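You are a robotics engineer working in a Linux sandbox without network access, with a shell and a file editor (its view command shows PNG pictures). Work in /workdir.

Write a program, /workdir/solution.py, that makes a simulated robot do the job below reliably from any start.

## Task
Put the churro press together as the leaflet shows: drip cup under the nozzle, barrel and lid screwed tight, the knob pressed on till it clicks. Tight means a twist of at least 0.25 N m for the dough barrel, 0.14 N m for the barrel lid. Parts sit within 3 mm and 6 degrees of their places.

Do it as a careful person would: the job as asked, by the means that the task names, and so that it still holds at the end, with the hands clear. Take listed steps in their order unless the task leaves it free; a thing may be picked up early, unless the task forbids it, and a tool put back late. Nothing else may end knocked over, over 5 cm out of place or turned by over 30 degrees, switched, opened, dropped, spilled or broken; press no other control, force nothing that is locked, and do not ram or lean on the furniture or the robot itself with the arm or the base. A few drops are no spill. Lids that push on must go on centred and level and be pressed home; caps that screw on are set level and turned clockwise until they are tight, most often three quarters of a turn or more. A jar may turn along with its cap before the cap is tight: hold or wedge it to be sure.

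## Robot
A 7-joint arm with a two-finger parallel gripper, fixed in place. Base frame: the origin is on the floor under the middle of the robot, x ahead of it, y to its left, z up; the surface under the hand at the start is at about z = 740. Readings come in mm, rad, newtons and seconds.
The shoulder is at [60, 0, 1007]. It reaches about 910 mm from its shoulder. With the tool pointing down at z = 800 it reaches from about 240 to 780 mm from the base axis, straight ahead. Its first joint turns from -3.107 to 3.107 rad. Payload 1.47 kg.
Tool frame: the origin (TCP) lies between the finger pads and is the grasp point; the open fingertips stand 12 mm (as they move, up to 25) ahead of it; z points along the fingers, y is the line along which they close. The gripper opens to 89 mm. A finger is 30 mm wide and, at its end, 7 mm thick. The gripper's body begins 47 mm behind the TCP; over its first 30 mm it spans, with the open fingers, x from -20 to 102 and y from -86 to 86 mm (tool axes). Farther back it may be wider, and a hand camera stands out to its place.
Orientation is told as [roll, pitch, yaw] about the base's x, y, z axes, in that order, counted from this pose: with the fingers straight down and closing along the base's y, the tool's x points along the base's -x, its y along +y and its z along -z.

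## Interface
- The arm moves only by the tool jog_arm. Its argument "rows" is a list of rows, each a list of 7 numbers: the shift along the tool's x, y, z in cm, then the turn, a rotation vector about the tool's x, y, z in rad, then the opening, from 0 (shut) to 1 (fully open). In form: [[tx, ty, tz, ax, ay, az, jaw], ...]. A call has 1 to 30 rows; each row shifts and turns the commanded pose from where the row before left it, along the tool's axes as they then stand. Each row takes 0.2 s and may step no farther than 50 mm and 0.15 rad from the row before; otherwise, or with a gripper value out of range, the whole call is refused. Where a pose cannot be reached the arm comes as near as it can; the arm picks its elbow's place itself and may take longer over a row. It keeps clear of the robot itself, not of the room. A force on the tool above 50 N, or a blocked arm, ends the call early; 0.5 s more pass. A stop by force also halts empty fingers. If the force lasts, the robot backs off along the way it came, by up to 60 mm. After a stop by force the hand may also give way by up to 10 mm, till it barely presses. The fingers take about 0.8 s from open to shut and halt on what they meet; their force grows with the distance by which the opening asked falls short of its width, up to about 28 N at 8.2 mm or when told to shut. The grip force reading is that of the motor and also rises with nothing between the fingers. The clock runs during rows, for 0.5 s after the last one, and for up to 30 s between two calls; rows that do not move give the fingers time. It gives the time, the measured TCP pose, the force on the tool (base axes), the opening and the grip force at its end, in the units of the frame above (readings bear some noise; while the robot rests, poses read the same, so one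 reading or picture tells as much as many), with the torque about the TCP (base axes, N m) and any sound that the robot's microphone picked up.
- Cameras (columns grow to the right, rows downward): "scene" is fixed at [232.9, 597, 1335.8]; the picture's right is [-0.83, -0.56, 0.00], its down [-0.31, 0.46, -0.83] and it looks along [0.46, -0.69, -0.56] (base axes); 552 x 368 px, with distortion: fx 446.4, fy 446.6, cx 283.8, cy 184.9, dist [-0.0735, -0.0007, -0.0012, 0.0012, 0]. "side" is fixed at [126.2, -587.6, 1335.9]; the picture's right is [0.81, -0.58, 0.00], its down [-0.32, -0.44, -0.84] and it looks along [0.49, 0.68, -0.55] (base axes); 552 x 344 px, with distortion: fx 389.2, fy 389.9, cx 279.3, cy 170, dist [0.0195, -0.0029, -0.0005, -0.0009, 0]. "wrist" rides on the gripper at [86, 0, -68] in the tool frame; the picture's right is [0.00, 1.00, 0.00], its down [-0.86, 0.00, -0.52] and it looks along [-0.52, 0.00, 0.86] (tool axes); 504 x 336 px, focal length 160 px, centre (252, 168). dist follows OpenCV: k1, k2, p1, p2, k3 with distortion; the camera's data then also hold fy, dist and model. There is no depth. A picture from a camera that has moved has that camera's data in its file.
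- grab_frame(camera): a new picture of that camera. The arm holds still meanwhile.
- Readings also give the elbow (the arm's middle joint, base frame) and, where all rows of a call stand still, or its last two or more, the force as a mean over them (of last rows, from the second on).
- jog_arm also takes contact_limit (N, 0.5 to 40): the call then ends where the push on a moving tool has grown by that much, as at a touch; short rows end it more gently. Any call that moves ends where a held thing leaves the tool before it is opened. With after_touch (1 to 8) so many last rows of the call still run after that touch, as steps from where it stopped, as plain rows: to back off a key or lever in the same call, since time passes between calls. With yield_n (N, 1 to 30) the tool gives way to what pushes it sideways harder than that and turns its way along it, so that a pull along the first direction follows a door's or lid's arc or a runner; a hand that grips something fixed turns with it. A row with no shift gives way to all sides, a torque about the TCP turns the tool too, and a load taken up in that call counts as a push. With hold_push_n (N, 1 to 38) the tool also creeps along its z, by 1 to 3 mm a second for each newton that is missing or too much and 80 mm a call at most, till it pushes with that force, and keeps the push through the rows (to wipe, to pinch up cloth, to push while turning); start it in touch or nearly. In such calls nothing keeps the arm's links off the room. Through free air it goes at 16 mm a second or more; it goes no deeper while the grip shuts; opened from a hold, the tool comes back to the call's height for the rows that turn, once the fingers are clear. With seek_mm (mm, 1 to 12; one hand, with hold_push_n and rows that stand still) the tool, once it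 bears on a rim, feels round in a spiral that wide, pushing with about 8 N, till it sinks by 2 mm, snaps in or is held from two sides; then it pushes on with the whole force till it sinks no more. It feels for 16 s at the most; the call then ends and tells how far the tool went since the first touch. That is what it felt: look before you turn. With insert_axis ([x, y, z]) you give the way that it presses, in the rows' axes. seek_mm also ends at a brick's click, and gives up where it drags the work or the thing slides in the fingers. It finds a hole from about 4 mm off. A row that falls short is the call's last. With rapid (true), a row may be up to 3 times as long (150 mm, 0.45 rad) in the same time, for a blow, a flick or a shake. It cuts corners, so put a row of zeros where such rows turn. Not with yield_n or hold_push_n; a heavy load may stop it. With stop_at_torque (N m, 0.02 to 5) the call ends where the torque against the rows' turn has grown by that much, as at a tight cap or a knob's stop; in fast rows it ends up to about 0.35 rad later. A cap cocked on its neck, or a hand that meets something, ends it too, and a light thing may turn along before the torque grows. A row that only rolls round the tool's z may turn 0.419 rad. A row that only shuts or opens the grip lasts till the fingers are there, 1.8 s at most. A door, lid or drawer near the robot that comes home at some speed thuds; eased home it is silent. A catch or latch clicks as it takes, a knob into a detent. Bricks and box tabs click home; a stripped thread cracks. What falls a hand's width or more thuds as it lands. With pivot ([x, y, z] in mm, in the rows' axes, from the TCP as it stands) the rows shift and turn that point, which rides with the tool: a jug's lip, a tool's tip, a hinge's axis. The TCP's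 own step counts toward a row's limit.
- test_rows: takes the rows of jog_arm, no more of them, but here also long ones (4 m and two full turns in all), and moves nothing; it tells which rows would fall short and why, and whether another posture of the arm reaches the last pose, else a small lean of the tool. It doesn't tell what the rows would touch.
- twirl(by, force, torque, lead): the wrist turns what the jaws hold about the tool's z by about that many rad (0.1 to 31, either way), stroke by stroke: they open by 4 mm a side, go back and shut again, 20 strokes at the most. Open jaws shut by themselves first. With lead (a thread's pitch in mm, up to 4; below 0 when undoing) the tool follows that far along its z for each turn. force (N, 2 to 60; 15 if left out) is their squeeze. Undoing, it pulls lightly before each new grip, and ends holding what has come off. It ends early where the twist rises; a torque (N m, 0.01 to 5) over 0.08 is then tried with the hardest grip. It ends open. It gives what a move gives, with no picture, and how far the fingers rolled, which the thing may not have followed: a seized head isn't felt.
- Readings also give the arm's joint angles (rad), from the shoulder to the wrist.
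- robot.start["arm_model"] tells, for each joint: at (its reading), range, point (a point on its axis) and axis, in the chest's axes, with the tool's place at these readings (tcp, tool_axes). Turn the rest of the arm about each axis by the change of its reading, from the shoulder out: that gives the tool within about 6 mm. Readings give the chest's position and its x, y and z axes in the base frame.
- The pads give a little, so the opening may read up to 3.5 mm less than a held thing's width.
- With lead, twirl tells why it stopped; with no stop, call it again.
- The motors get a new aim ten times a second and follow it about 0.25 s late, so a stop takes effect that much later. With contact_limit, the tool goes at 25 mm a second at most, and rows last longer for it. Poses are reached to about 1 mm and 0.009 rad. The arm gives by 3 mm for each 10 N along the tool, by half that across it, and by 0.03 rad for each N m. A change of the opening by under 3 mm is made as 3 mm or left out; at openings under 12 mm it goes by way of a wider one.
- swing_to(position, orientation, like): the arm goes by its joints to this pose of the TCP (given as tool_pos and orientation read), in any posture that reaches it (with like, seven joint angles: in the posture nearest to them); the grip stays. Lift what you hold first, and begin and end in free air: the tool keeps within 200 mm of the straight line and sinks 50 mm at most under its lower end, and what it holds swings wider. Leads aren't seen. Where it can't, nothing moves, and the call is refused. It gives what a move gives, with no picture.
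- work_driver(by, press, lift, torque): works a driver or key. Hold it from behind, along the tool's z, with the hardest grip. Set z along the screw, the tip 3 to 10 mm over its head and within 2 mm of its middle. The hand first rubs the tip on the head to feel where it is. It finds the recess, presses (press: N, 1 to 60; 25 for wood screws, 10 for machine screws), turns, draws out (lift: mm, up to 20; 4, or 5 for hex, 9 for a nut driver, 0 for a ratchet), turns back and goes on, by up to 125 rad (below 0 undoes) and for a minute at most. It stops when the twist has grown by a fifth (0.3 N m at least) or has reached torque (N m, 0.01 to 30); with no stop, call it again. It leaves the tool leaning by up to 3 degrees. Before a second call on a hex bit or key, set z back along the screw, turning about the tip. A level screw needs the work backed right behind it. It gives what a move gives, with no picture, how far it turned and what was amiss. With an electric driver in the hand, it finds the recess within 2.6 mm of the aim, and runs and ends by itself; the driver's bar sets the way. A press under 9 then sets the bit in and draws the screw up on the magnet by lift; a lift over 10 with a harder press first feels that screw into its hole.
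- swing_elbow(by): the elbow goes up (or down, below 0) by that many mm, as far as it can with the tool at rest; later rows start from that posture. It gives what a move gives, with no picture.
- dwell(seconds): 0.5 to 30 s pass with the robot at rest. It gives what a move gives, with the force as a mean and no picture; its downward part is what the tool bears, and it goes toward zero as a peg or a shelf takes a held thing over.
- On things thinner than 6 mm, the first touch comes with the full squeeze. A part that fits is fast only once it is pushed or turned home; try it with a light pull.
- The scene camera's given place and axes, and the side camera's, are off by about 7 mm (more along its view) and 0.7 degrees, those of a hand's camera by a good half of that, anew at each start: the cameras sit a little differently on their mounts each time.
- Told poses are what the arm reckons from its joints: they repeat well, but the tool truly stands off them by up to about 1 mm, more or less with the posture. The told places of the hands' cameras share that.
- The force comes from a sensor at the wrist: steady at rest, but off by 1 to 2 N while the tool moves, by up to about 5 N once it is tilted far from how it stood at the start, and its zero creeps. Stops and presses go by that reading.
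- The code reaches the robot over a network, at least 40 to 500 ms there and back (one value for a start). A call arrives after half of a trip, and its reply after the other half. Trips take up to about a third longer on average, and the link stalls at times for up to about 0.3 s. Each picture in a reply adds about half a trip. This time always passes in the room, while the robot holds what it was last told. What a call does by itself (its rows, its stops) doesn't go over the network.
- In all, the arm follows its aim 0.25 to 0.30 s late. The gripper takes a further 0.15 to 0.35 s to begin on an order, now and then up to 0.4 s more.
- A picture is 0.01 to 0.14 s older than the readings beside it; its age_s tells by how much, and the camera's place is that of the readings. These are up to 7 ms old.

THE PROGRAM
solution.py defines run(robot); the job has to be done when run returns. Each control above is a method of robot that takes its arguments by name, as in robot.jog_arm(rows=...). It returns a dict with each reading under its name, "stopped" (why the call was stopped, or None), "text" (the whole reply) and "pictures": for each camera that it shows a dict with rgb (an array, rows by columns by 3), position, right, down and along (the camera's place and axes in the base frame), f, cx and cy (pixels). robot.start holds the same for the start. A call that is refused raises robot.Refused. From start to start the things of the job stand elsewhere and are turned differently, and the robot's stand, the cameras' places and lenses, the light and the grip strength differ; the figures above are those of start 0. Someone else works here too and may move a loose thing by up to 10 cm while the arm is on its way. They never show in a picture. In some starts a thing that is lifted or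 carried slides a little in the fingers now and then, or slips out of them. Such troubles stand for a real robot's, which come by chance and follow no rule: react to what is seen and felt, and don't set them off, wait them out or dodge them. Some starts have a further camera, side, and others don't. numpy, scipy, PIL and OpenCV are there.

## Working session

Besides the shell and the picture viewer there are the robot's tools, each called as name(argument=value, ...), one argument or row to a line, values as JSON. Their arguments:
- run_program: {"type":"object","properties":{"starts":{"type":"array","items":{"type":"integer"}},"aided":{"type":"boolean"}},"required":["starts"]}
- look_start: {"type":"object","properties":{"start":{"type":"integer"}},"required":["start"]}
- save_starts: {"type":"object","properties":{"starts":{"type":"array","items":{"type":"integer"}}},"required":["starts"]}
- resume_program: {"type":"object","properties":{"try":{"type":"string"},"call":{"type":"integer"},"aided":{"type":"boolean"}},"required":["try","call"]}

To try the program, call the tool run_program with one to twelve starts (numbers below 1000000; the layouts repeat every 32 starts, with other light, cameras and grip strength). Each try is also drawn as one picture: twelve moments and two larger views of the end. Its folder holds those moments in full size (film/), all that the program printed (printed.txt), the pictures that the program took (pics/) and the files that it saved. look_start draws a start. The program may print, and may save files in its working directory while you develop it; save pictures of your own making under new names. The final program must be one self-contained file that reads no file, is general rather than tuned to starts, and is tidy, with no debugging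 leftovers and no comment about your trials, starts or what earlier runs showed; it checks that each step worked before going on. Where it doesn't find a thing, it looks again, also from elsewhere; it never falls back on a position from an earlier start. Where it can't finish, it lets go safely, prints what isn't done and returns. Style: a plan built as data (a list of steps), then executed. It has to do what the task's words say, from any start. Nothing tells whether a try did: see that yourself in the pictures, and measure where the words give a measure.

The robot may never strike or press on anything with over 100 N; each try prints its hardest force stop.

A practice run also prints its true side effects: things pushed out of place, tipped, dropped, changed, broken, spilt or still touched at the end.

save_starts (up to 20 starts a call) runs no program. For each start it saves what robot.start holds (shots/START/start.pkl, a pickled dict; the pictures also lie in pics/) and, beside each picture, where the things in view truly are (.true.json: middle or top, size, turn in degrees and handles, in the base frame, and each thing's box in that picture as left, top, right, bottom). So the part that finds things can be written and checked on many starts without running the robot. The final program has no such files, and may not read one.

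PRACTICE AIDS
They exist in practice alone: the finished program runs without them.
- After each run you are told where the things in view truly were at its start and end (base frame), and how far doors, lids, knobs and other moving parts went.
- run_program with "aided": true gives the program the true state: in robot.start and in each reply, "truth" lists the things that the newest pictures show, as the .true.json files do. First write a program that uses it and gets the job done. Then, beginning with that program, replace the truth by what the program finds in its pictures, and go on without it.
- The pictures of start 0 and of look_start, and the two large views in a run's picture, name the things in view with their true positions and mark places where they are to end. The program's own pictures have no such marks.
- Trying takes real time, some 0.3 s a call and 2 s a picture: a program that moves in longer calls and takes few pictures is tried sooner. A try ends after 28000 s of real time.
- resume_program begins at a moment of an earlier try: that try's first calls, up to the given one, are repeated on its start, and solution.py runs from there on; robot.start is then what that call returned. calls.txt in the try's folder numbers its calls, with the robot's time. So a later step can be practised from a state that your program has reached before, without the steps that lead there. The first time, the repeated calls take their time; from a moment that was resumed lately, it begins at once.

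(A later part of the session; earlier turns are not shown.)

```bash
cd /workdir; sed -n 110,268p dev/src/1_geometry.py; cat dev/src/2_shapes.py
```

```text
        if "sides" in self.lines and away > 1.2 * self.radius:
            for sign in (-1, 1):
                angle = np.arctan2(eye[1] - self.y, eye[0] - self.x) + sign * np.arccos(self.radius / away)
                side = self.radius * heading(angle) + (self.x, self.y, 0)
                found.append(segment(side + self.bottom * UP, side + self.top * UP, 1.5 * spacing))
        return found

    def hides(self, points, eye, grow):
        way = eye - points
        first, last = slab(points[:, 2], way[:, 2], self.bottom - grow, self.top + grow)
        first, last = np.maximum(first, 0), np.minimum(last, 1)
        start, way = points[:, :2] - (self.x, self.y), way[:, :2]
        nearest = np.clip(-(start * way).sum(1) / ((way * way).sum(1) + 1e-9), first, last)
        radii = [length(start + t[:, None] * way) for t in (nearest, first, last)]
        return (first < last) & (radii[0] < self.radius + grow) & (np.maximum(*radii[1:]) > self.bore - grow)

    def distance(self, points):
        radial = length(points[..., :2] - (self.x, self.y)) - self.radius
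        axial = np.maximum(self.bottom - points[..., 2], points[..., 2] - self.top)
        return np.hypot(np.maximum(radial, 0), np.maximum(axial, 0)) + np.minimum(np.maximum(radial, axial), 0)

    def skin(self):
        heights = np.linspace(self.bottom, self.top, 2 + int((self.top - self.bottom) / 20))
        return np.vstack([circle(np.array([self.x, self.y, z]), self.radius, 14)[0] for z in heights])

    def face(self):
        """Points on the top face."""
        shares = (0.5,) if self.radius - self.bore < 9 else (0.35, 0.7)
        return np.vstack([circle(np.array([self.x, self.y, self.top]), self.bore + s * (self.radius - self.bore), 5)[0]
                          for s in shares])

    def coat(self):
        """Points all over the outside, away from the edges."""
        heights = np.linspace(self.bottom, self.top, 3 + int((self.top - self.bottom) / 35))[1:-1]
        return np.vstack([self.face(), self.face() + (self.bottom - self.top) * UP,
                          *(circle(np.array([self.x, self.y, z]), self.radius, 4)[0] for z in heights)])


@dataclass(frozen=True)
class Ball(Tube):
    """A flattened ball that fills a cylinder; only the upper half of its outline shows."""

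    def unit(self, points, grow=0.0):
        half = (self.top - self.bottom) / 2
        return (points - (self.top - half) * UP) / (np.array([self.radius, self.radius, half]) + grow)

    def edges(self, eye, spacing):
        eye, half = self.unit(eye), (self.top - self.bottom) / 2
        axes = Rotation.align_vectors([eye], [UP])[0].as_matrix().T * (self.radius, self.radius, half)
        points, tangents = circle(UP / length(eye), np.sqrt(1 - length(eye) ** -2), spacing / self.radius)
        shows = points @ axes[:, 2] > 0
        return [(points[shows] @ axes + (self.top - half) * UP, tangents[shows] @ axes)]

    def hides(self, points, eye, grow):
        start, way = self.unit(points, grow), self.unit(eye, grow) - self.unit(points, grow)
        nearest = np.clip(-(start * way).sum(1) / (way * way).sum(1), 0, 1)
        return length(start + nearest[:, None] * way) < 1

    def coat(self):
        half = (self.top - self.bottom) / 2
        return np.vstack([circle((self.top - half + half * np.sin(angle)) * UP, self.radius * np.cos(angle), 4)[0]
                          for angle in (-0.5, 0.2, 0.7, 1.2)])


@dataclass(frozen=True)
class Block:
    """A box, given by its spans along x, y and z."""
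    x: tuple
    y: tuple
    z: tuple
    lines: tuple = ("top", "foot")

    @property
    def spans(self):
        return np.sort([self.x, self.y, self.z], 1).T.astype(float)

    @property
    def top(self):
        return max(self.z)

    def outline(self, z, spacing):
        corners = [np.array([self.x[i], self.y[j], z], float) for i, j in ((0, 0), (1, 0), (1, 1), (0, 1))]
        return [segment(corners[k - 1], corners[k], spacing) for k in range(4)]

    def edges(self, eye, spacing):
        return [line for name, z in zip(("foot", "top"), self.z) if name in self.lines
                for line in self.outline(z, spacing)]

    def hides(self, points, eye, grow):
        low, high = self.spans
        first, last = slab(points, eye - points, low - grow, high + grow)
        return np.maximum(first.max(1), 0) < np.minimum(last.min(1), 1)

    def distance(self, points):
        low, high = self.spans
        out = np.maximum(low - points, points - high)
        return length(np.maximum(out, 0)) + np.minimum(out.max(-1), 0)

    def skin(self):
        low, high = self.spans
        grid = np.array(list(product(*(np.linspace(a, b, 2 + int((b - a) / 13)) for a, b in zip(low, high)))))
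        return grid[((grid == low) | (grid == high)).any(1)]

    def face(self):
        low, high = self.spans
        return np.array([[*(low + (u, v, 0) * (high - low))[:2], self.top]
                         for u, v in product(np.linspace(0.1, 0.9, 8), np.linspace(0.15, 0.85, 6))])

    def coat(self):
        return np.vstack([self.face(), self.face() + (min(self.z) - self.top) * UP,
                          *(points for points, _ in self.outline(np.mean(self.z), 20))])


@dataclass(frozen=True)
class Rim(Block):
    """The low wall round a tray."""
    WALL = 8

    def hides(self, points, eye, grow):
        return np.zeros(len(points), bool)

    def distance(self, points):
        low, high = self.spans
        inside = np.minimum(points - low, high - points)[..., :2].min(-1)
        return np.maximum(super().distance(points), inside - self.WALL)


@dataclass(frozen=True)
class Mapped:
    """A solid as it looks when it is turned or squashed by a matrix, then shifted."""
    solid: object
    matrix: np.ndarray
    shift: np.ndarray = 0.0

    @property
    def top(self):
        return self.skin()[:, 2].max()

    def forth(self, points):
        return points @ self.matrix.T + self.shift

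    def back(self, points):
        return (points - self.shift) @ np.linalg.inv(self.matrix).T

    def edges(self, eye, spacing):
        return [(self.forth(points), tangents @ self.matrix.T)
                for points, tangents in self.solid.edges(self.back(eye), spacing)]

    def hides(self, points, eye, grow):
        return self.solid.hides(self.back(points), self.back(eye), grow)

    def skin(self):
        return self.forth(self.solid.skin())

    def face(self):
        return self.forth(self.solid.face())

    def coat(self):
        return self.forth(self.solid.coat())


# ------------------------------------------------------------------ the things

# Middle and spread of each colour in (red - green) / sum, (green - blue) / sum and log brightness.
COLOURS = {"red": ((0.29, 0.015, 4.7), (0.14, 0.04, 0.9)), "white": ((0.0, 0.0, 5.35), (0.04, 0.04, 0.55)),
           "brass": ((0.10, 0.22, 4.6), (0.06, 0.06, 0.7)), "orange": ((0.21, 0.135, 4.7), (0.07, 0.04, 0.65)),
           "wood": ((0.055, 0.095, 5.4), (0.045, 0.05, 0.3)), "black": ((0.0, 0.0, 3.6), (0.05, 0.05, 0.7)),
           "steel": ((0.02, 0.01, 5.1), (0.05, 0.05, 0.7)), "slate": ((-0.02, -0.02, 4.7), (0.04, 0.04, 0.6)),
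           "paper": ((0.0, 0.0, 5.2), (0.04, 0.04, 0.4)), "rosy": ((0.05, 0.015, 4.7), (0.05, 0.04, 0.7))}


@dataclass(frozen=True)
class Shape:
    """Solids about the middle of a thing's underside. It is searched for by the top face of the first."""
    colour: str
    solids: tuple
    period: float = 0.0      # the turn after which it looks the same again; 0 for round things
    rest: float = 4.0        # height of its underside over the table, as it is laid out
    shiny: bool = False      # glare may take its colour away
    faint: bool = False      # its outline is too faint between the fingers to tell its distance
    axis: tuple = None       # the way that it is long, if it is
    falls: tuple = ()        # the turns from upright, as rotation vectors, with which it may come to rest after a fall

    @property
    def height(self):
        return max(solid.top for solid in self.solids)

    def distance(self, points):
        return np.min([solid.distance(points) for solid in self.solids], 0)

    def skin(self):
        return np.vstack([solid.skin() for solid in self.solids])


UPRIGHT, ON_SIDE, ON_HEAD = (0, 0, 0), (0, PI / 2, 0), (0, PI, 0)
# The stand's origin lies under its collar; its x axis points to the front, where the cup goes in.
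STAND = Shape("red", period=2 * PI, rest=0.0, solids=(
    Block((-49.5, 85.3), (-80, 80), (0, 10.5), lines=("top",)),
    Tube(33, 64, 94, bore=27.5, lines=("top", "bore", "sides")),
    Tube(33, 64, 91.8, bore=25.3, lines=("bore",)),
    Tube(33, 64, 72, bore=15, lines=()),
    Tube(8, 12, 84, y=60, lines=("top",)),
    Tube(8, 12, 84, y=-60, lines=("top",)),
    Block((-7, 7), (32, 60), (66, 82), lines=()),
    Block((-7, 7), (-60, -32), (66, 82), lines=()),
    Block((-33, 28), (30, 34), (12, 20), lines=()),
    Block((-33, 28), (-34, -30), (12, 20), lines=())))
CUP = Shape("white", (Tube(28, 0, 18, bore=24.8, lines=("top", "bore")), Tube(26, 0, 2, lines=("foot",))),
            falls=(ON_HEAD, ON_SIDE))
SHADED_CUP = replace(CUP, colour="rosy")
NOZZLE = Shape("brass", (Tube(24.5, 11.5, 18, bore=8, lines=("top", "foot")), Tube(12, 0, 11.5, lines=())),
               falls=((0, 0.75, 0), ON_HEAD, ON_SIDE))
RING = Shape("orange", (Tube(24.5, 0, 6, bore=16.7),), rest=12.0)
SUNK_RING = Shape("orange", (replace(RING.solids[0], lines=("bore",)),))
BARREL = Shape("steel", (Tube(24.5, 0, 110, bore=21.8),), axis=(0, 0, 1), falls=(ON_SIDE,))
ROD = Shape("steel", (Tube(3.2, 139, 166, lines=("top", "sides")), Tube(4.8, 16, 139, lines=("sides",))))
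PLUNGER = Shape("white", (Tube(20.5, 0, 16), *ROD.solids), axis=(0, 0, 1), falls=((0, 1.69, 0),))
LID = Shape("red", falls=(ON_HEAD, ON_SIDE), solids=(
    Tube(29, 10, 19, bore=7, lines=("top", "bore", "mouth")),
    Tube(29, 0, 19, bore=25.5, lines=("foot", "mouth", "sides"))))
HANDLE = Shape("wood", period=PI, axis=(1, 0, 0), falls=((PI / 2, 0, 0),), solids=(
    Block((-60, 60), (-11, 11), (0, 18)), Tube(6, 0, 17.9, bore=3.9, lines=("bore",))))
KNOB = Shape("black", faint=True, falls=((0, 1.43, 0),), solids=(
    Ball(13.1, 8.7, 24.3), Tube(10.8, 0, 10, lines=("foot", "sides"))))
TRAY_FLOOR, TRAY_GREY = 4.0, (108, 111, 114)
TRAY = Shape("slate", (Rim((-130, 130), (-100, 100), (0, 13), lines=("foot",)),), period=PI, rest=0.0)
LEAFLET_FOOT = Shape("paper", (Block((0, 20), (-210, 210), (0, 1), lines=("top",)),), period=PI, rest=0.0)
LEAFLET = Shape("paper", (Block((0, 40), (-215, 215), (0, 320)),))
LEAFLET_LEAN = 0.58


def fingertip(opening):
    """How far the fingertips stand ahead of the TCP."""
    return np.sqrt(55 ** 2 - (opening / 2 - 9) ** 2) - 29.9


def fingers(opening):
    """The fingers with their links, in the tool frame."""
    half, tip = opening / 2, fingertip(opening)
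    return [Block((-width, width), (side * half, side * (half + thick)), (tip - far, tip - near), lines=())
            for side in (-1, 1)
            for width, thick, near, far in ((15, 7.5, 0, 18), (15, 14, 18, 42), (12, 26, 42, 62), (12, 42, 62, 95))]


HAND_BODY = (Block((-21, 21), (-50, 50), (-77, -46)), Block((-34, 34), (-52, 52), (-170, -77)),
             Block((-56, -30), (-22, 22), (-130, -80)), Block((20, 85), (-10, 10), (-115, -77)),
             Block((68, 102), (-18, 18), (-88, -50)))


@dataclass(frozen=True)
class Pads:
    """The outline of the finger pads as the hand camera sees it."""
    opening: float
    LINES = np.array([((11, 0, -2.4), (-11, 0, -2.4)), ((-14, 0, -6), (-14, 0, -34)), ((15, 3, -2.2), (15, 5.5, -2.2)),
                      ((15, 7.7, -4), (15, 7.7, -16)), ((15, 8.8, -22), (15, 8.8, -40))])

    def edges(self, eye, spacing):
        lines = self.LINES + (0, self.opening / 2, fingertip(self.opening))
        return [segment(*(line * (1, side, 1)), spacing) for line in lines for side in (-1, 1)]

    def hides(self, points, eye, grow):
        return np.zeros(len(points), bool)


@dataclass(eq=False)
class Thing:
    name: str
    shape: Shape
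    pose: Frame = None

    @property
    def middle(self):
        return self.pose(self.shape.height / 2 * UP)

    @property
    def fallen(self):
        return self.pose is not None and self.pose.tilt > 0.12

    def skin(self):
        return self.pose(self.shape.skin())

    def distance(self, points):
        return self.shape.distance(self.pose.local(points))

    def lengthwise(self):
        """Shifts along a long thing that lies flat, which leave its long edges where they are."""
        axis = self.pose.R @ (self.shape.axis or UP * 0)
        return [way * axis for way in range(-50, 51, 10) if way and length(axis[:2]) > 0.8]

    def covers(self, point):
        """Whether the thing lies over or under a point; the stand's plate is left out, as things may lie on it."""
        x, y, _ = self.pose.local(point)
        solids = self.shape.solids[self.shape is STAND:]
        return any(solid.distance(np.array([x, y, solid.top - 0.5])) < 3 for solid in solids)
```

run_program(
  starts=[700,706,707,709,714,716,717,720,724,726,729,731],
)

```text
start 700: the program ran to its end; ended at 514 s after 239 calls; force stops 0; side effects: none; picture: runs/061_start700/film.png
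truly, at the start (base frame, mm): press stand middle [636.0, 70.0, 787.0], turned -90.0 degrees; drip cup middle [571.0, -131.0, 753.0], turned -91.0 degrees; star nozzle middle [594.0, 359.0, 753.0], turned -93.0 degrees; sealing ring middle [589.0, 273.0, 755.0], turned -93.0 degrees; plunger middle [708.0, 262.0, 827.0], turned -93.0 degrees; cross handle middle [660.0, -178.0, 753.0], turned -91.0 degrees; dough barrel middle [713.0, 347.0, 799.0], turned -93.0 degrees; barrel lid middle [569.0, -218.0, 753.0], turned -91.0 degrees; top knob middle [727.0, -179.0, 756.0], turned -91.0 degrees
truly, at the end (base frame, mm): press stand middle [636.0, 70.0, 787.0], turned -90.0 degrees; drip cup middle [653.0, 69.0, 763.0], turned -33.0 degrees; star nozzle middle [653.0, 69.0, 809.0], turned -162.0 degrees; sealing ring middle [654.0, 70.0, 821.0], turned -173.0 degrees; plunger middle [654.0, 70.0, 907.0], turned -109.0 degrees; cross handle middle [653.0, 70.0, 973.0], turned 90.0 degrees; dough barrel middle [653.0, 70.0, 879.0], turned -83.0 degrees; barrel lid middle [653.0, 70.0, 933.0], turned -80.0 degrees; top knob middle [654.0, 70.0, 994.0], turned -73.0 degrees; grey spares tray middle [645.0, -177.0, 746.0], turned -91.0 degrees

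start 706: the program ran to its end; ended at 547 s after 261 calls; force stops 0; side effects: none; picture: runs/061_start706/film.png
truly, at the start (base frame, mm): press stand middle [679.0, -74.0, 787.0], turned -95.0 degrees; drip cup middle [572.0, -281.0, 753.0], turned -91.0 degrees; star nozzle middle [585.0, 205.0, 753.0], turned -90.0 degrees; sealing ring middle [585.0, 118.0, 755.0], turned -90.0 degrees; plunger middle [705.0, 115.0, 827.0], turned -90.0 degrees; cross handle middle [662.0, -328.0, 753.0], turned -91.0 degrees; dough barrel middle [705.0, 200.0, 799.0], turned -90.0 degrees; barrel lid middle [571.0, -368.0, 753.0], turned -91.0 degrees; top knob middle [729.0, -329.0, 756.0], turned -91.0 degrees; grey parts tray middle [645.0, 160.0, 746.0], turned -90.0 degrees
truly, at the end (base frame, mm): press stand middle [679.0, -74.0, 787.0], turned -95.0 degrees; drip cup middle [696.0, -76.0, 763.0], turned -132.0 degrees; star nozzle middle [696.0, -75.0, 809.0], turned 176.0 degrees; sealing ring middle [696.0, -75.0, 821.0], turned 173.0 degrees; plunger middle [696.0, -76.0, 907.0], turned -107.0 degrees; cross handle middle [696.0, -76.0, 973.0], turned -93.0 degrees; dough barrel middle [696.0, -76.0, 879.0], turned -137.0 degrees; barrel lid middle [696.0, -76.0, 933.0], turned -89.0 degrees; top knob middle [696.0, -76.0, 994.0], turned -86.0 degrees; grey parts tray middle [645.0, 160.0, 746.0], turned -90.0 degrees

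start 707: the program ran to its end; ended at 524 s after 260 calls; force stops 0; side effects: none; picture: runs/061_start707/film.png
truly, at the start (base frame, mm): press stand middle [668.0, -113.0, 787.0], turned -1.0 degrees; drip cup middle [570.0, -325.0, 753.0], turned -90.0 degrees; star nozzle middle [584.0, 153.0, 753.0], turned -87.0 degrees; sealing ring middle [589.0, 66.0, 755.0], turned -87.0 degrees; plunger middle [709.0, 70.0, 827.0], turned -87.0 degrees; cross handle middle [660.0, -370.0, 753.0], turned -90.0 degrees; dough barrel middle [704.0, 155.0, 799.0], turned -87.0 degrees; barrel lid middle [570.0, -412.0, 753.0], turned -90.0 degrees; top knob middle [727.0, -370.0, 756.0], turned -90.0 degrees; grey spares tray middle [645.0, -370.0, 746.0], turned -90.0 degrees
truly, at the end (base frame, mm): press stand middle [668.0, -112.0, 787.0], turned -1.0 degrees; drip cup middle [668.0, -96.0, 763.0], turned 56.0 degrees; star nozzle middle [668.0, -96.0, 809.0], turned -170.0 degrees; sealing ring middle [669.0, -94.0, 821.0], turned 173.0 degrees; plunger middle [668.0, -95.0, 907.0], turned -101.0 degrees; cross handle middle [668.0, -95.0, 973.0], turned -1.0 degrees; dough barrel middle [668.0, -95.0, 879.0], turned -141.0 degrees; barrel lid middle [668.0, -95.0, 933.0], turned -54.0 degrees; top knob middle [668.0, -95.0, 994.0], turned -104.0 degrees; grey parts tray middle [647.0, 112.0, 746.0], turned -87.0 degrees

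start 709: the program ran to its end; ended at 535 s after 250 calls; force stops 0; side effects: none; picture: runs/061_start709/film.png
truly, at the start (base frame, mm): press stand middle [636.0, 70.0, 787.0], turned -90.0 degrees; drip cup middle [570.0, -125.0, 753.0], turned -90.0 degrees; star nozzle middle [565.0, 349.0, 753.0], turned -84.0 degrees; sealing ring middle [574.0, 262.0, 755.0], turned -84.0 degrees; plunger middle [694.0, 272.0, 827.0], turned -84.0 degrees; cross handle middle [660.0, -170.0, 753.0], turned -90.0 degrees; dough barrel middle [685.0, 356.0, 799.0], turned -84.0 degrees; barrel lid middle [570.0, -212.0, 753.0], turned -90.0 degrees; top knob middle [727.0, -170.0, 756.0], turned -90.0 degrees; grey parts tray middle [629.0, 310.0, 746.0], turned -84.0 degrees
truly, at the end (base frame, mm): press stand middle [635.0, 70.0, 787.0], turned -90.0 degrees; drip cup middle [653.0, 71.0, 763.0], turned -123.0 degrees; star nozzle middle [653.0, 70.0, 809.0], turned -160.0 degrees; sealing ring middle [653.0, 70.0, 821.0], turned -173.0 degrees; plunger middle [653.0, 70.0, 907.0], turned -101.0 degrees; cross handle middle [653.0, 70.0, 973.0], turned 90.0 degrees; dough barrel middle [653.0, 70.0, 879.0], turned -150.0 degrees; barrel lid middle [653.0, 70.0, 933.0], turned -76.0 degrees; top knob middle [653.0, 70.0, 994.0], turned -78.0 degrees; grey spares tray middle [645.0, -170.0, 746.0], turned -90.0 degrees

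start 714: the program ran to its end; ended at 500 s after 246 calls; force stops 0; side effects: none; picture: runs/061_start714/film.png
truly, at the start (base frame, mm): press stand middle [635.0, -30.0, 787.0], turned -90.0 degrees; drip cup middle [570.0, -225.0, 753.0], turned -90.0 degrees; star nozzle middle [579.0, 248.0, 753.0], turned -84.0 degrees; sealing ring middle [587.0, 162.0, 755.0], turned -84.0 degrees; plunger middle [707.0, 171.0, 827.0], turned -84.0 degrees; cross handle middle [660.0, -270.0, 753.0], turned -90.0 degrees; dough barrel middle [698.0, 255.0, 799.0], turned -84.0 degrees; barrel lid middle [570.0, -312.0, 753.0], turned -90.0 degrees; top knob middle [727.0, -270.0, 756.0], turned -90.0 degrees; grey spares tray middle [645.0, -270.0, 746.0], turned -90.0 degrees
truly, at the end (base frame, mm): press stand middle [636.0, -30.0, 787.0], turned -90.0 degrees; drip cup middle [652.0, -31.0, 763.0], turned -124.0 degrees; star nozzle middle [653.0, -31.0, 809.0], turned 178.0 degrees; sealing ring middle [654.0, -30.0, 821.0], turned 178.0 degrees; plunger middle [654.0, -30.0, 907.0], turned -102.0 degrees; cross handle middle [653.0, -30.0, 973.0], turned -90.0 degrees; dough barrel middle [653.0, -30.0, 879.0], turned -128.0 degrees; barrel lid middle [653.0, -30.0, 933.0], turned -60.0 degrees; top knob middle [654.0, -30.0, 994.0], turned -95.0 degrees; grey parts tray middle [642.0, 210.0, 746.0], turned -84.0 degrees; grey spares tray middle [645.0, -270.0, 746.0], turned -90.0 degrees

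start 716: the program ran to its end; ended at 620 s after 300 calls; force stops 0; side effects: none; picture: runs/061_start716/film.png
truly, at the start (base frame, mm): press stand middle [635.0, -30.0, 787.0], turned -90.0 degrees; drip cup middle [570.0, -225.0, 753.0], turned -90.0 degrees; star nozzle middle [590.0, 256.0, 753.0], turned -92.0 degrees; sealing ring middle [586.0, 169.0, 755.0], turned -92.0 degrees; plunger middle [706.0, 161.0, 827.0], turned -92.0 degrees; cross handle middle [660.0, -270.0, 753.0], turned -90.0 degrees; dough barrel middle [709.0, 246.0, 799.0], turned -92.0 degrees; barrel lid middle [570.0, -312.0, 753.0], turned -90.0 degrees; top knob middle [727.0, -270.0, 756.0], turned -90.0 degrees; grey spares tray middle [645.0, -270.0, 746.0], turned -90.0 degrees; grey parts tray middle [648.0, 208.0, 746.0], turned -92.0 degrees; churro press leaflet middle [915.0, -9.0, 873.0], turned -91.0 degrees
truly, at the end (base frame, mm): press stand middle [635.0, -30.0, 787.0], turned -90.0 degrees; drip cup middle [652.0, -30.0, 763.0], turned -122.0 degrees; star nozzle middle [653.0, -30.0, 809.0], turned -177.0 degrees; sealing ring middle [652.0, -31.0, 821.0], turned 177.0 degrees; plunger middle [653.0, -30.0, 907.0], turned -111.0 degrees; cross handle middle [653.0, -30.0, 973.0], turned -92.0 degrees; dough barrel middle [653.0, -30.0, 879.0], turned -137.0 degrees; barrel lid middle [653.0, -30.0, 933.0], turned -56.0 degrees; top knob middle [653.0, -30.0, 994.0], turned -97.0 degrees; grey parts tray middle [648.0, 208.0, 746.0], turned -92.0 degrees; grey spares tray middle [645.0, -270.0, 746.0], turned -90.0 degrees
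While trying to lay the sealing ring on the nozzle: the sealing ring is not in its place

start 717: the program ran to its end; ended at 515 s after 249 calls; force stops 0; side effects: none; picture: runs/061_start717/film.png
truly, at the start (base frame, mm): press stand middle [675.0, -12.0, 787.0], turned -87.0 degrees; drip cup middle [570.0, -225.0, 753.0], turned -90.0 degrees; star nozzle middle [585.0, 255.0, 753.0], turned -90.0 degrees; sealing ring middle [585.0, 168.0, 755.0], turned -90.0 degrees; plunger middle [705.0, 165.0, 827.0], turned -90.0 degrees; cross handle middle [660.0, -270.0, 753.0], turned -90.0 degrees; dough barrel middle [705.0, 250.0, 799.0], turned -90.0 degrees; barrel lid middle [570.0, -312.0, 753.0], turned -90.0 degrees; top knob middle [727.0, -270.0, 756.0], turned -90.0 degrees; grey parts tray middle [645.0, 210.0, 746.0], turned -90.0 degrees; churro press leaflet middle [904.0, -23.0, 873.0], turned -91.0 degrees; grey spares tray middle [645.0, -270.0, 746.0], turned -90.0 degrees
truly, at the end (base frame, mm): press stand middle [675.0, -12.0, 787.0], turned -88.0 degrees; drip cup middle [692.0, -12.0, 763.0], turned -121.0 degrees; star nozzle middle [693.0, -11.0, 809.0], turned -164.0 degrees; sealing ring middle [693.0, -10.0, 821.0], turned 180.0 degrees; plunger middle [693.0, -11.0, 907.0], turned -108.0 degrees; cross handle middle [693.0, -11.0, 973.0], turned -90.0 degrees; dough barrel middle [693.0, -11.0, 879.0], turned -125.0 degrees; barrel lid middle [693.0, -11.0, 933.0], turned -51.0 degrees; top knob middle [693.0, -11.0, 994.0], turned -104.0 degrees; grey parts tray middle [645.0, 210.0, 746.0], turned -90.0 degrees; grey spares tray middle [645.0, -270.0, 746.0], turned -90.0 degrees

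start 720: the program ran to its end; ended at 314 s after 191 calls; force stops 0; side effects: none; picture: runs/061_start720/film.png
truly, at the start (base frame, mm): press stand middle [635.0, -30.0, 787.0], turned -90.0 degrees; drip cup middle [570.0, -225.0, 753.0], turned -90.0 degrees; star nozzle middle [581.0, 253.0, 753.0], turned -88.0 degrees; sealing ring middle [584.0, 166.0, 755.0], turned -88.0 degrees; plunger middle [704.0, 167.0, 827.0], turned -88.0 degrees; cross handle middle [660.0, -270.0, 753.0], turned -90.0 degrees; dough barrel middle [701.0, 252.0, 799.0], turned -88.0 degrees; barrel lid middle [570.0, -312.0, 753.0], turned -90.0 degrees; top knob middle [727.0, -270.0, 756.0], turned -90.0 degrees; grey parts tray middle [642.0, 210.0, 746.0], turned -88.0 degrees
truly, at the end (base frame, mm): press stand middle [635.0, -30.0, 787.0], turned -90.0 degrees; drip cup middle [653.0, -31.0, 763.0], turned -81.0 degrees; star nozzle middle [653.0, -31.0, 809.0], turned -167.0 degrees; sealing ring middle [637.0, -28.0, 837.0], turned -165.0 degrees; plunger middle [705.0, 163.0, 827.0], turned -90.0 degrees; cross handle middle [660.0, -270.0, 753.0], turned -90.0 degrees; dough barrel middle [705.0, 248.0, 799.0], turned -90.0 degrees; barrel lid middle [570.0, -312.0, 753.0], turned -90.0 degrees; top knob middle [727.0, -270.0, 756.0], turned -90.0 degrees; grey parts tray middle [646.0, 208.0, 746.0], turned -90.0 degrees; grey spares tray middle [645.0, -270.0, 746.0], turned -90.0 degrees
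While trying to lay the sealing ring on the nozzle: the arm was stopped: stopped in row 3: the held thing left the tool; the commanded pose is now the measured one
While trying to lay the sealing ring on the nozzle: the sealing ring is not in the fingers as it should be
While trying to lay the sealing ring on the nozzle: the sealing ring is not found
While trying to lay the sealing ring on the nozzle: the sealing ring is not found
While trying to lay the sealing ring on the nozzle: the sealing ring is not found
While trying to lay the sealing ring on the nozzle: the sealing ring is not found
Not done: lay the sealing ring on the nozzle; screw the dough barrel tight; put the plunger into the barrel; screw the barrel lid tight; put the cross handle on the rod; press the top knob on till it clicks

start 724: the program ran to its end; ended at 543 s after 284 calls; force stops 0; side effects: none; picture: runs/061_start724/film.png
truly, at the start (base frame, mm): press stand middle [684.0, 75.0, 787.0], turned -72.0 degrees; drip cup middle [573.0, -133.0, 753.0], turned -91.0 degrees; star nozzle middle [585.0, 348.0, 753.0], turned -89.0 degrees; sealing ring middle [587.0, 261.0, 755.0], turned -89.0 degrees; plunger middle [707.0, 261.0, 827.0], turned -89.0 degrees; cross handle middle [662.0, -179.0, 753.0], turned -91.0 degrees; dough barrel middle [705.0, 346.0, 799.0], turned -89.0 degrees; barrel lid middle [572.0, -220.0, 753.0], turned -91.0 degrees; top knob middle [729.0, -180.0, 756.0], turned -91.0 degrees; grey spares tray middle [647.0, -179.0, 746.0], turned -91.0 degrees
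truly, at the end (base frame, mm): press stand middle [683.0, 75.0, 787.0], turned -72.0 degrees; drip cup middle [701.0, 80.0, 763.0], turned -88.0 degrees; star nozzle middle [701.0, 81.0, 809.0], turned -172.0 degrees; sealing ring middle [700.0, 82.0, 821.0], turned -162.0 degrees; plunger middle [701.0, 80.0, 907.0], turned -99.0 degrees; cross handle middle [701.0, 80.0, 973.0], turned -73.0 degrees; dough barrel middle [700.0, 80.0, 879.0], turned -147.0 degrees; barrel lid middle [700.0, 80.0, 933.0], turned -40.0 degrees; top knob middle [701.0, 80.0, 994.0], turned -74.0 degrees; grey spares tray middle [647.0, -179.0, 746.0], turned -91.0 degrees
While trying to put the plunger into the barrel: the plunger slid in the fingers
While trying to screw the barrel lid tight: the arm was stopped: stopped in row 4: the held thing left the tool; the commanded pose is now the measured one

start 726: the program ran to its end; ended at 547 s after 273 calls; force stops 0; side effects: none; picture: runs/061_start726/film.png
truly, at the start (base frame, mm): press stand middle [687.0, -45.0, 787.0], turned -138.0 degrees; drip cup middle [574.0, -228.0, 753.0], turned -90.0 degrees; star nozzle middle [585.0, 255.0, 753.0], turned -90.0 degrees; sealing ring middle [585.0, 168.0, 755.0], turned -90.0 degrees; plunger middle [705.0, 165.0, 827.0], turned -90.0 degrees; cross handle middle [664.0, -274.0, 753.0], turned -90.0 degrees; dough barrel middle [705.0, 250.0, 799.0], turned -90.0 degrees; barrel lid middle [574.0, -315.0, 753.0], turned -90.0 degrees; top knob middle [731.0, -274.0, 756.0], turned -90.0 degrees; grey parts tray middle [645.0, 210.0, 746.0], turned -90.0 degrees
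truly, at the end (base frame, mm): press stand middle [687.0, -45.0, 787.0], turned -138.0 degrees; drip cup middle [699.0, -59.0, 763.0], turned -145.0 degrees; star nozzle middle [699.0, -58.0, 809.0], turned -153.0 degrees; sealing ring middle [700.0, -58.0, 821.0], turned 175.0 degrees; plunger middle [699.0, -58.0, 907.0], turned -111.0 degrees; cross handle middle [698.0, -58.0, 973.0], turned 41.0 degrees; dough barrel middle [699.0, -58.0, 879.0], turned -140.0 degrees; barrel lid middle [699.0, -58.0, 933.0], turned -59.0 degrees; top knob middle [699.0, -58.0, 994.0], turned -81.0 degrees; grey parts tray middle [645.0, 210.0, 746.0], turned -90.0 degrees

start 729: the program ran to its end; ended at 498 s after 240 calls; force stops 0; side effects: none; picture: runs/061_start729/film.png
truly, at the start (base frame, mm): press stand middle [679.0, -13.0, 787.0], turned 22.0 degrees; drip cup middle [570.0, -225.0, 753.0], turned -90.0 degrees; star nozzle middle [585.0, 255.0, 753.0], turned -90.0 degrees; sealing ring middle [585.0, 168.0, 755.0], turned -90.0 degrees; plunger middle [705.0, 165.0, 827.0], turned -90.0 degrees; cross handle middle [660.0, -270.0, 753.0], turned -90.0 degrees; dough barrel middle [705.0, 250.0, 799.0], turned -90.0 degrees; barrel lid middle [570.0, -312.0, 753.0], turned -90.0 degrees; top knob middle [727.0, -270.0, 756.0], turned -90.0 degrees; grey spares tray middle [645.0, -270.0, 746.0], turned -90.0 degrees
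truly, at the end (base frame, mm): press stand middle [679.0, -13.0, 787.0], turned 22.0 degrees; drip cup middle [672.0, 3.0, 763.0], turned 81.0 degrees; star nozzle middle [673.0, 4.0, 809.0], turned -133.0 degrees; sealing ring middle [671.0, 2.0, 821.0], turned -166.0 degrees; plunger middle [672.0, 3.0, 907.0], turned -104.0 degrees; cross handle middle [672.0, 3.0, 973.0], turned 21.0 degrees; dough barrel middle [672.0, 3.0, 879.0], turned -130.0 degrees; barrel lid middle [672.0, 3.0, 933.0], turned -44.0 degrees; top knob middle [672.0, 3.0, 994.0], turned -90.0 degrees; grey parts tray middle [645.0, 210.0, 746.0], turned -90.0 degrees; grey spares tray middle [645.0, -270.0, 746.0], turned -90.0 degrees

start 731: the program ran to its end; ended at 642 s after 277 calls; force stops 0; side effects: none; picture: runs/061_start731/film.png
truly, at the start (base frame, mm): press stand middle [665.0, -35.0, 787.0], turned -95.0 degrees; drip cup middle [570.0, -225.0, 753.0], turned -90.0 degrees; star nozzle middle [585.0, 255.0, 753.0], turned -90.0 degrees; sealing ring middle [585.0, 168.0, 755.0], turned -90.0 degrees; plunger middle [705.0, 165.0, 827.0], turned -90.0 degrees; cross handle middle [660.0, -270.0, 753.0], turned -90.0 degrees; dough barrel middle [705.0, 250.0, 799.0], turned -90.0 degrees; barrel lid middle [570.0, -312.0, 753.0], turned -90.0 degrees; top knob middle [727.0, -270.0, 756.0], turned -90.0 degrees; grey spares tray middle [645.0, -270.0, 746.0], turned -90.0 degrees
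truly, at the end (base frame, mm): press stand middle [665.0, -35.0, 787.0], turned -95.0 degrees; drip cup middle [681.0, -37.0, 763.0], turned -129.0 degrees; star nozzle middle [682.0, -37.0, 809.0], turned 167.0 degrees; sealing ring middle [683.0, -37.0, 821.0], turned 175.0 degrees; plunger middle [683.0, -37.0, 907.0], turned -108.0 degrees; cross handle middle [682.0, -38.0, 973.0], turned 85.0 degrees; dough barrel middle [682.0, -37.0, 879.0], turned -139.0 degrees; barrel lid middle [682.0, -37.0, 933.0], turned -48.0 degrees; top knob middle [683.0, -37.0, 994.0], turned -95.0 degrees; grey parts tray middle [645.0, 210.0, 746.0], turned -90.0 degrees; grey spares tray middle [645.0, -270.0, 746.0], turned -90.0 degrees
While trying to put the cross handle on the rod: the arm was stopped: stopped in row 4: the held thing left the tool; the commanded pose is now the measured one
```

View /workdir/runs/061_start720/film.png

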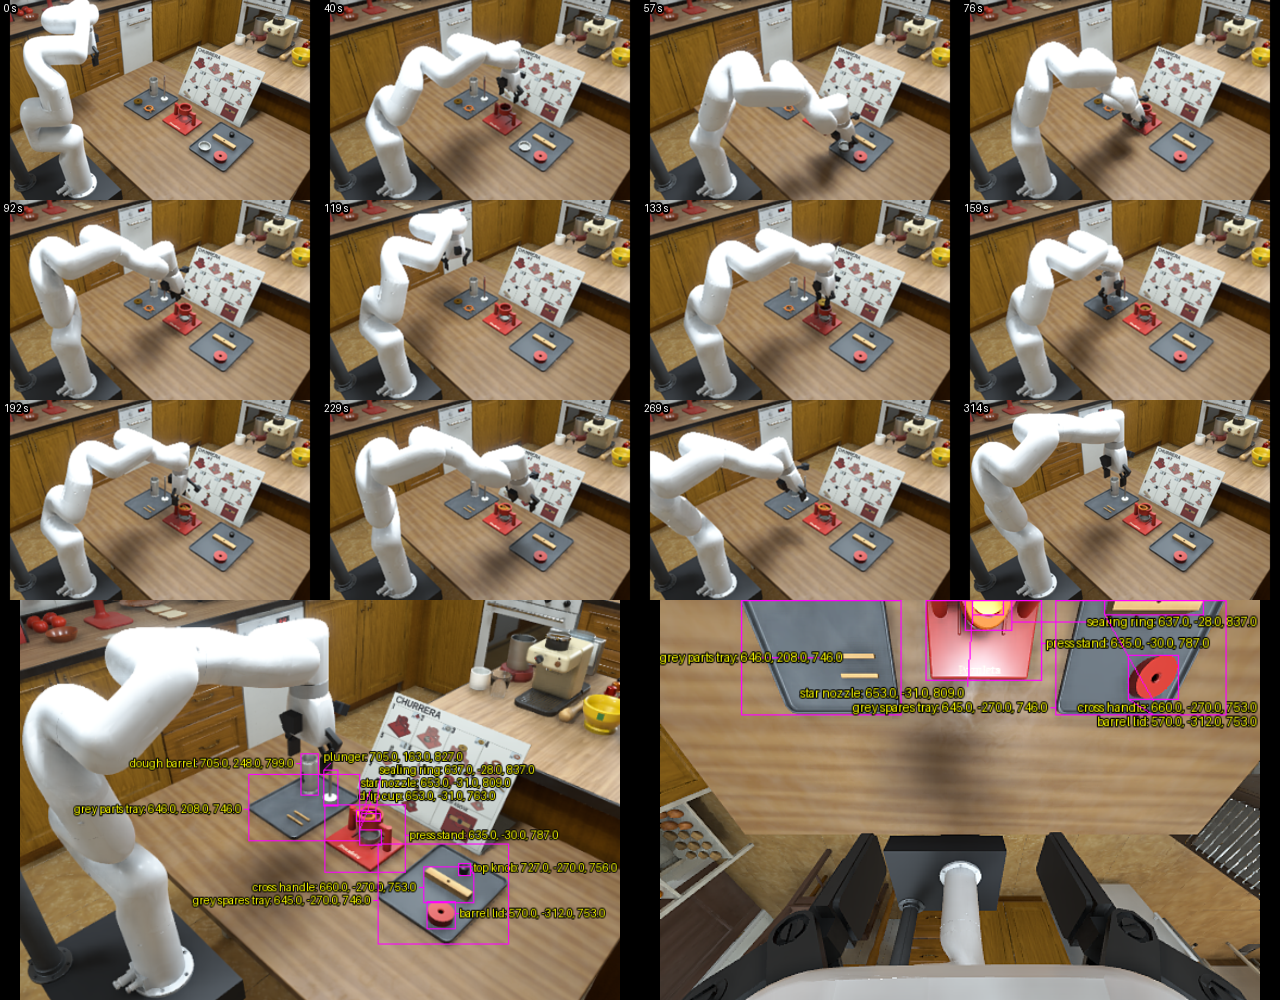

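```bash
cd /workdir; ls runs/061_start720 runs/061_start720/pics | head -120 | tr '\n' ' '; echo; sed -n 70,135p runs/061_start720/calls.txt | tr '\n' ';'; cat dev/mp.py
```

```text
runs/061_start720: calls.txt film film.png pics printed.txt solution.py  runs/061_start720/pics: 000_scene.json 000_scene.png 000_side.json 000_side.png 000_wrist.json 000_wrist.png 004_wrist.json 004_wrist.png 006_wrist.json 006_wrist.png 008_wrist.json 008_wrist.png 012_wrist.json 012_wrist.png 015_wrist.json 015_wrist.png 017_wrist.json 017_wrist.png 023_wrist.json 023_wrist.png 026_wrist.json 026_wrist.png 031_wrist.json 031_wrist.png 033_wrist.json 033_wrist.png 038_wrist.json 038_wrist.png 057_wrist.json 057_wrist.png 059_wrist.json 059_wrist.png 064_wrist.json 064_wrist.png 067_wrist.json 067_wrist.png 069_wrist.json 069_wrist.png 071_wrist.json 071_wrist.png 075_wrist.json 075_wrist.png 081_wrist.json 081_wrist.png 086_wrist.json 086_wrist.png 088_wrist.json 088_wrist.png 098_wrist.json 098_wrist.png 103_wrist.json 103_wrist.png 105_wrist.json 105_wrist.png 108_wrist.json 108_wrist.png 110_wrist.json 110_wrist.png 116_wrist.json 116_wrist.png 118_wrist.json 118_wrist.png 123_wrist.json 123_wrist.png 124_wrist.json 124_wrist.png 128_wrist.json 128_wrist.png 130_wrist.json 130_wrist.png 133_wrist.json 133_wrist.png 137_wrist.json 137_wrist.png 139_wrist.json 139_wrist.png 142_wrist.json 142_wrist.png 144_wrist.json 144_wrist.png 146_wrist.json 146_wrist.png 148_wrist.json 148_wrist.png 151_wrist.json 151_wrist.png 153_wrist.json 153_wrist.png 155_wrist.json 155_wrist.png 159_wrist.json 159_wrist.png 162_wrist.json 162_wrist.png 164_wrist.json 164_wrist.png 166_wrist.json 166_wrist.png 168_wrist.json 168_wrist.png 171_wrist.json 171_wrist.png 173_wrist.json 173_wrist.png 175_wrist.json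 175_wrist.png 177_wrist.json 177_wrist.png 182_wrist.json 182_wrist.png 184_wrist.json 
70 135.6 s jog_arm;71 135.7 s grab_frame;72 137.1 s jog_arm;73 138.2 s jog_arm;74 139.2 s jog_arm;75 140.3 s jog_arm;76 142.8 s jog_arm;77 144.1 s jog_arm;78 145.3 s jog_arm;79 146.5 s jog_arm;80 146.6 s grab_frame;81 148.0 s jog_arm;82 150.6 s jog_arm;83 152.0 s jog_arm;84 152.1 s grab_frame;85 155.3 s jog_arm;86 155.4 s grab_frame;87 158.6 s jog_arm;88 158.7 s grab_frame;89 161.7 s jog_arm;90 161.8 s grab_frame;91 163.0 s jog_arm;92 165.5 s jog_arm;93 168.4 s jog_arm;94 169.5 s jog_arm;95 169.6 s grab_frame;96 171.3 s jog_arm;97 171.4 s grab_frame;98 173.2 s jog_arm;99 176.3 s jog_arm;100 177.4 s jog_arm;101 177.5 s grab_frame;102 178.0 s grab_frame;103 179.8 s jog_arm;104 181.2 s jog_arm;105 182.6 s jog_arm;106 182.8 s grab_frame;107 186.1 s jog_arm;108 186.3 s grab_frame;109 191.7 s jog_arm;110 191.8 s grab_frame;111 193.6 s jog_arm;112 196.7 s jog_arm;113 197.7 s jog_arm;114 197.8 s grab_frame;115 200.0 s jog_arm;116 200.1 s grab_frame;117 202.1 s jog_arm;118 202.2 s grab_frame;119 207.9 s jog_arm;120 208.0 s grab_frame;121 210.0 s jog_arm;122 210.1 s grab_frame;123 212.1 s jog_arm;124 212.2 s grab_frame;125 217.2 s jog_arm;126 217.3 s grab_frame;127 219.4 s jog_arm;128 219.5 s grab_frame;129 221.5 s jog_arm;130 221.6 s grab_frame;131 225.8 s jog_arm;132 227.2 s jog_arm;133 228.5 s jog_arm;134 228.7 s grab_frame;135 230.7 s jog_arm;# usage: mp.py RUN first last [cols] [scale] -> montage of the program's pictures (by index)
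import sys,glob,cv2,json,numpy as np
d=sys.argv[1]; fs=sorted(glob.glob(f'/workdir/runs/{d}/pics/*wrist.png'))[1:]
idx=eval(sys.argv[2]); nc=int(sys.argv[3]); sc=float(sys.argv[4]) if len(sys.argv)>4 else 1
calls=[l.split() for l in open(f'/workdir/runs/{d}/calls.txt') if 'grab' in l]
ims=[]
for k in idx:
    im=cv2.imread(fs[k])[:250]; im=cv2.resize(im,None,fx=sc,fy=sc,interpolation=cv2.INTER_AREA if sc<1 else cv2.INTER_CUBIC)
    j=json.load(open(fs[k][:-3]+'json')); cv2.putText(im,f"{k} c{calls[k][0]} {calls[k][1]}s {[round(x) for x in j['position']]}",(3,14),0,.45,(255,0,255),1); ims.append(im)
while len(ims)%nc: ims.append(ims[0]*0)
cv2.imwrite(sys.argv[5] if len(sys.argv)>5 else '/workdir/dev/a.png',np.vstack([np.hstack(ims[i:i+nc]) for i in range(0,len(ims),nc)]))
print(len(fs),len(calls))
```

```bash
cd /workdir; python dev/mp.py 061_start720 'range(17,32)' 3 0.85
```

```text
69 69
```

View /workdir/dev/a.png

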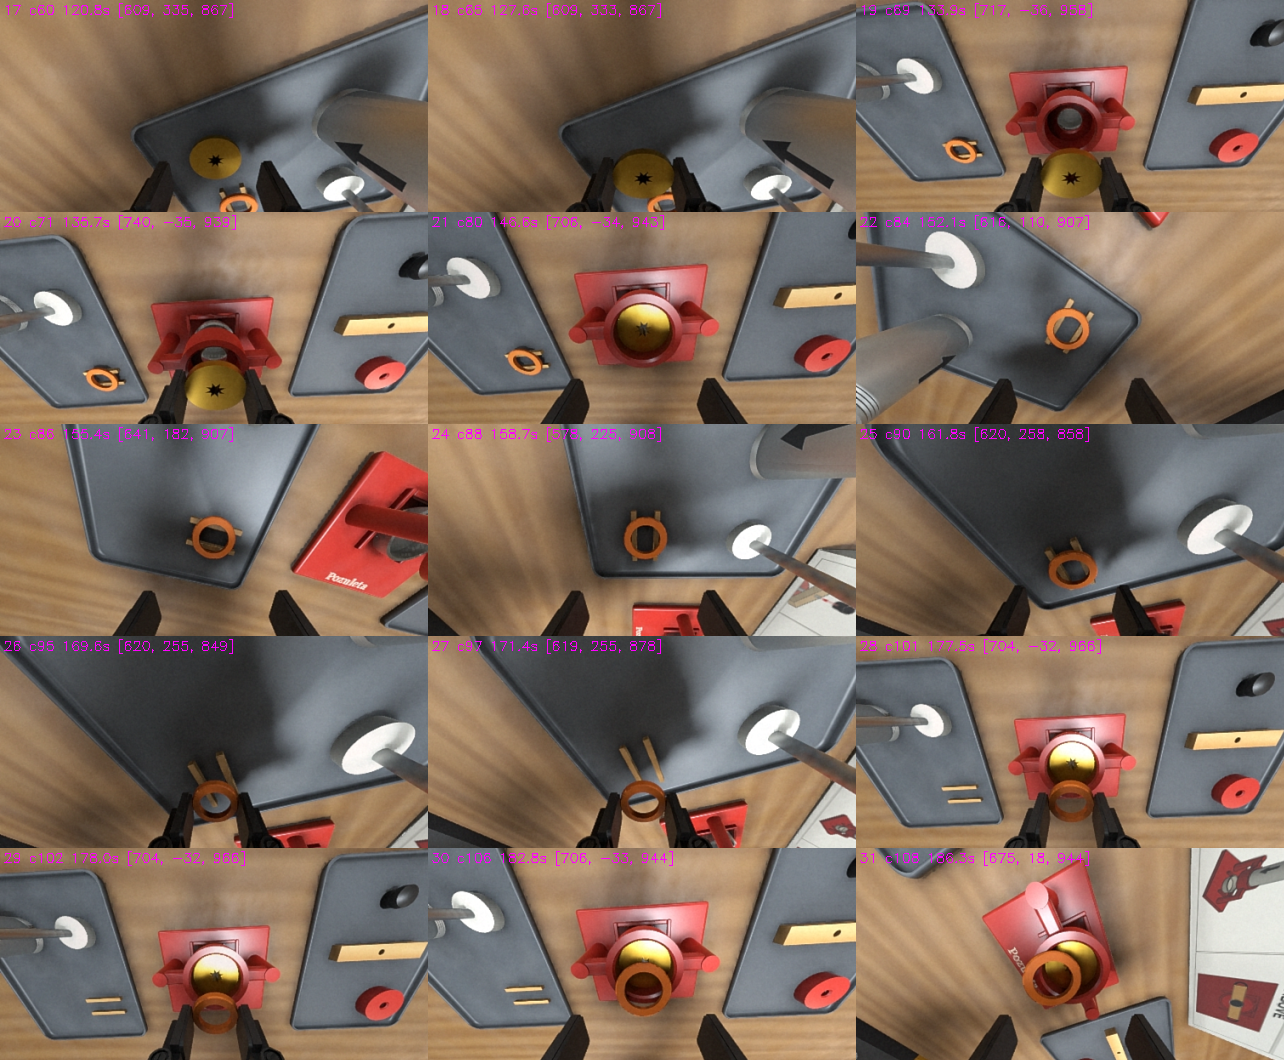

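```bash
cd /workdir; for d in runs/060_start6*; do awk '/== take sealing ring/{f=1} /== inspect sealing ring/{f=0} f' $d/log.txt | grep -E "o(3[5-9]|4[0-9])\." | sed -E 's/.* o([0-9.]+) g([0-9.-]+)(.*)/\1:\2\3/' | cut -c1-30| tr '\n' ' '; echo; done; grep -n -A12 "left the tool" runs/060_start623/log.txt | cut -c1-220 | head -30; python dev/mp.py 061_start716 'range(17,38)' 4 0.62
```

```text
36.5:4.1   36.5:3.6   36.5:4.0   35.9:4.0   35.9:3.6   36.5:3.7   36.5:3.5   36.5:3.9   
37.7:1.9   37.7:2.0   37.7:1.7   37.7:1.8   37.7:1.9   37.7:2.3   37.7:2.3   37.7:2.2   37.7:1.8   37.7:2.1   
38.9:2.7   38.5:2.4   38.5:2.2   38.5:2.5   38.5:2.8   38.5:2.5   38.5:2.1   38.5:2.6   38.5:2.4   
38.4:2.2   38.4:2.2   38.4:2.1   38.4:1.8   38.4:2.3   38.4:2.3   38.4:1.7   38.4:1.6   38.4:2.0   
38.4:2.7 stopped in row 1: the 38.1:3.1   38.1:2.4   38.1:3.5   38.1:2.5   38.1:2.8   38.1:2.6   38.1:2.6   
38.5:1.8   38.5:2.1   38.5:1.8   38.5:1.5   38.5:1.5   38.5:2.0   38.5:2.0   38.5:2.2   38.5:2.0   38.5:1.7   
38.8:2.6   38.8:1.9   38.8:2.3   38.8:2.2   38.8:1.2   38.8:2.3   38.8:2.0   38.8:2.2   
37.2:2.3   37.2:1.9   37.2:2.7   37.2:2.8   37.2:2.7   37.2:2.5   37.2:2.3   37.2:2.9   
37.4:2.8   37.4:2.6   36.3:0.1 stopped in row 1: the 38.6:2.3   38.6:2.6   38.6:2.9   38.6:2.3   38.6:2.9   38.6:2.6   38.6:2.3   38.6:2.0   
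45.6:4.4   38.3:1.6   38.3:1.9   38.3:1.9   38.3:2.1   38.3:2.3   38.3:1.7   38.3:1.6   
37.2:2.8   37.2:2.5   37.2:2.1   37.2:2.2   37.2:2.0   37.2:2.2   37.2:2.8   37.2:2.3   
36.4:3.7   36.4:3.4   36.4:3.2   36.4:3.5   36.4:3.5   36.4:3.4   36.4:3.8   36.4:3.6   
140:#83 jog_4  t164.6 [585.2, 167.8, 807.7] [-0.002, 0.002, -1.564] F[-0.3, -0.1, -0.7] o36.3 g0.1 stopped in row 1: the held thing left the tool; the commanded pose is now the measured one 
141:!!!! SETBACK the arm was stopped: stopped in row 1: the held thing left the tool; the commanded pose is now the measured one
142-== recover sealing ring
143-#84 PIC 22
144-     confirm sealing ring FAILED 0.08/0.19 0.12/0.27 0.16/0.29 0.16/0.28 0.16/0.44 0.05/0.17 [586.1 169.2 783.2] y90.4 tilt3.0 d[0. 0. 0.] 
145-#85 jog_1  t167.1 [585.1, 167.8, 807.7] [-0.002, 0.002, -1.564] F[-0.2, 0.09, -0.51] o50.3 g0.0  
146-#86 jog_4  t168.7 [585.1, 167.7, 837.8] [-0.002, 0.002, -1.564] F[-0.3, 0.3, -0.3] o50.3 g0.0  
147-== measure_stand 
148-== present sealing ring
149-== pick sealing ring
150-== find 
151-#87 jog_15  t172.6 [569.8, 190.7, 984.7] [0.0, 0.342, -3.142] F[-0.3, 0.7, -0.8] o88.5 g0.1  
152-#88 PIC 23
153-#89 jog_6  t175.3 [569.6, -0.2, 985.1] [0.0, 0.342, -3.14] F[-0.3, 0.1, -0.2] o88.5 g0.0  
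73 73
```

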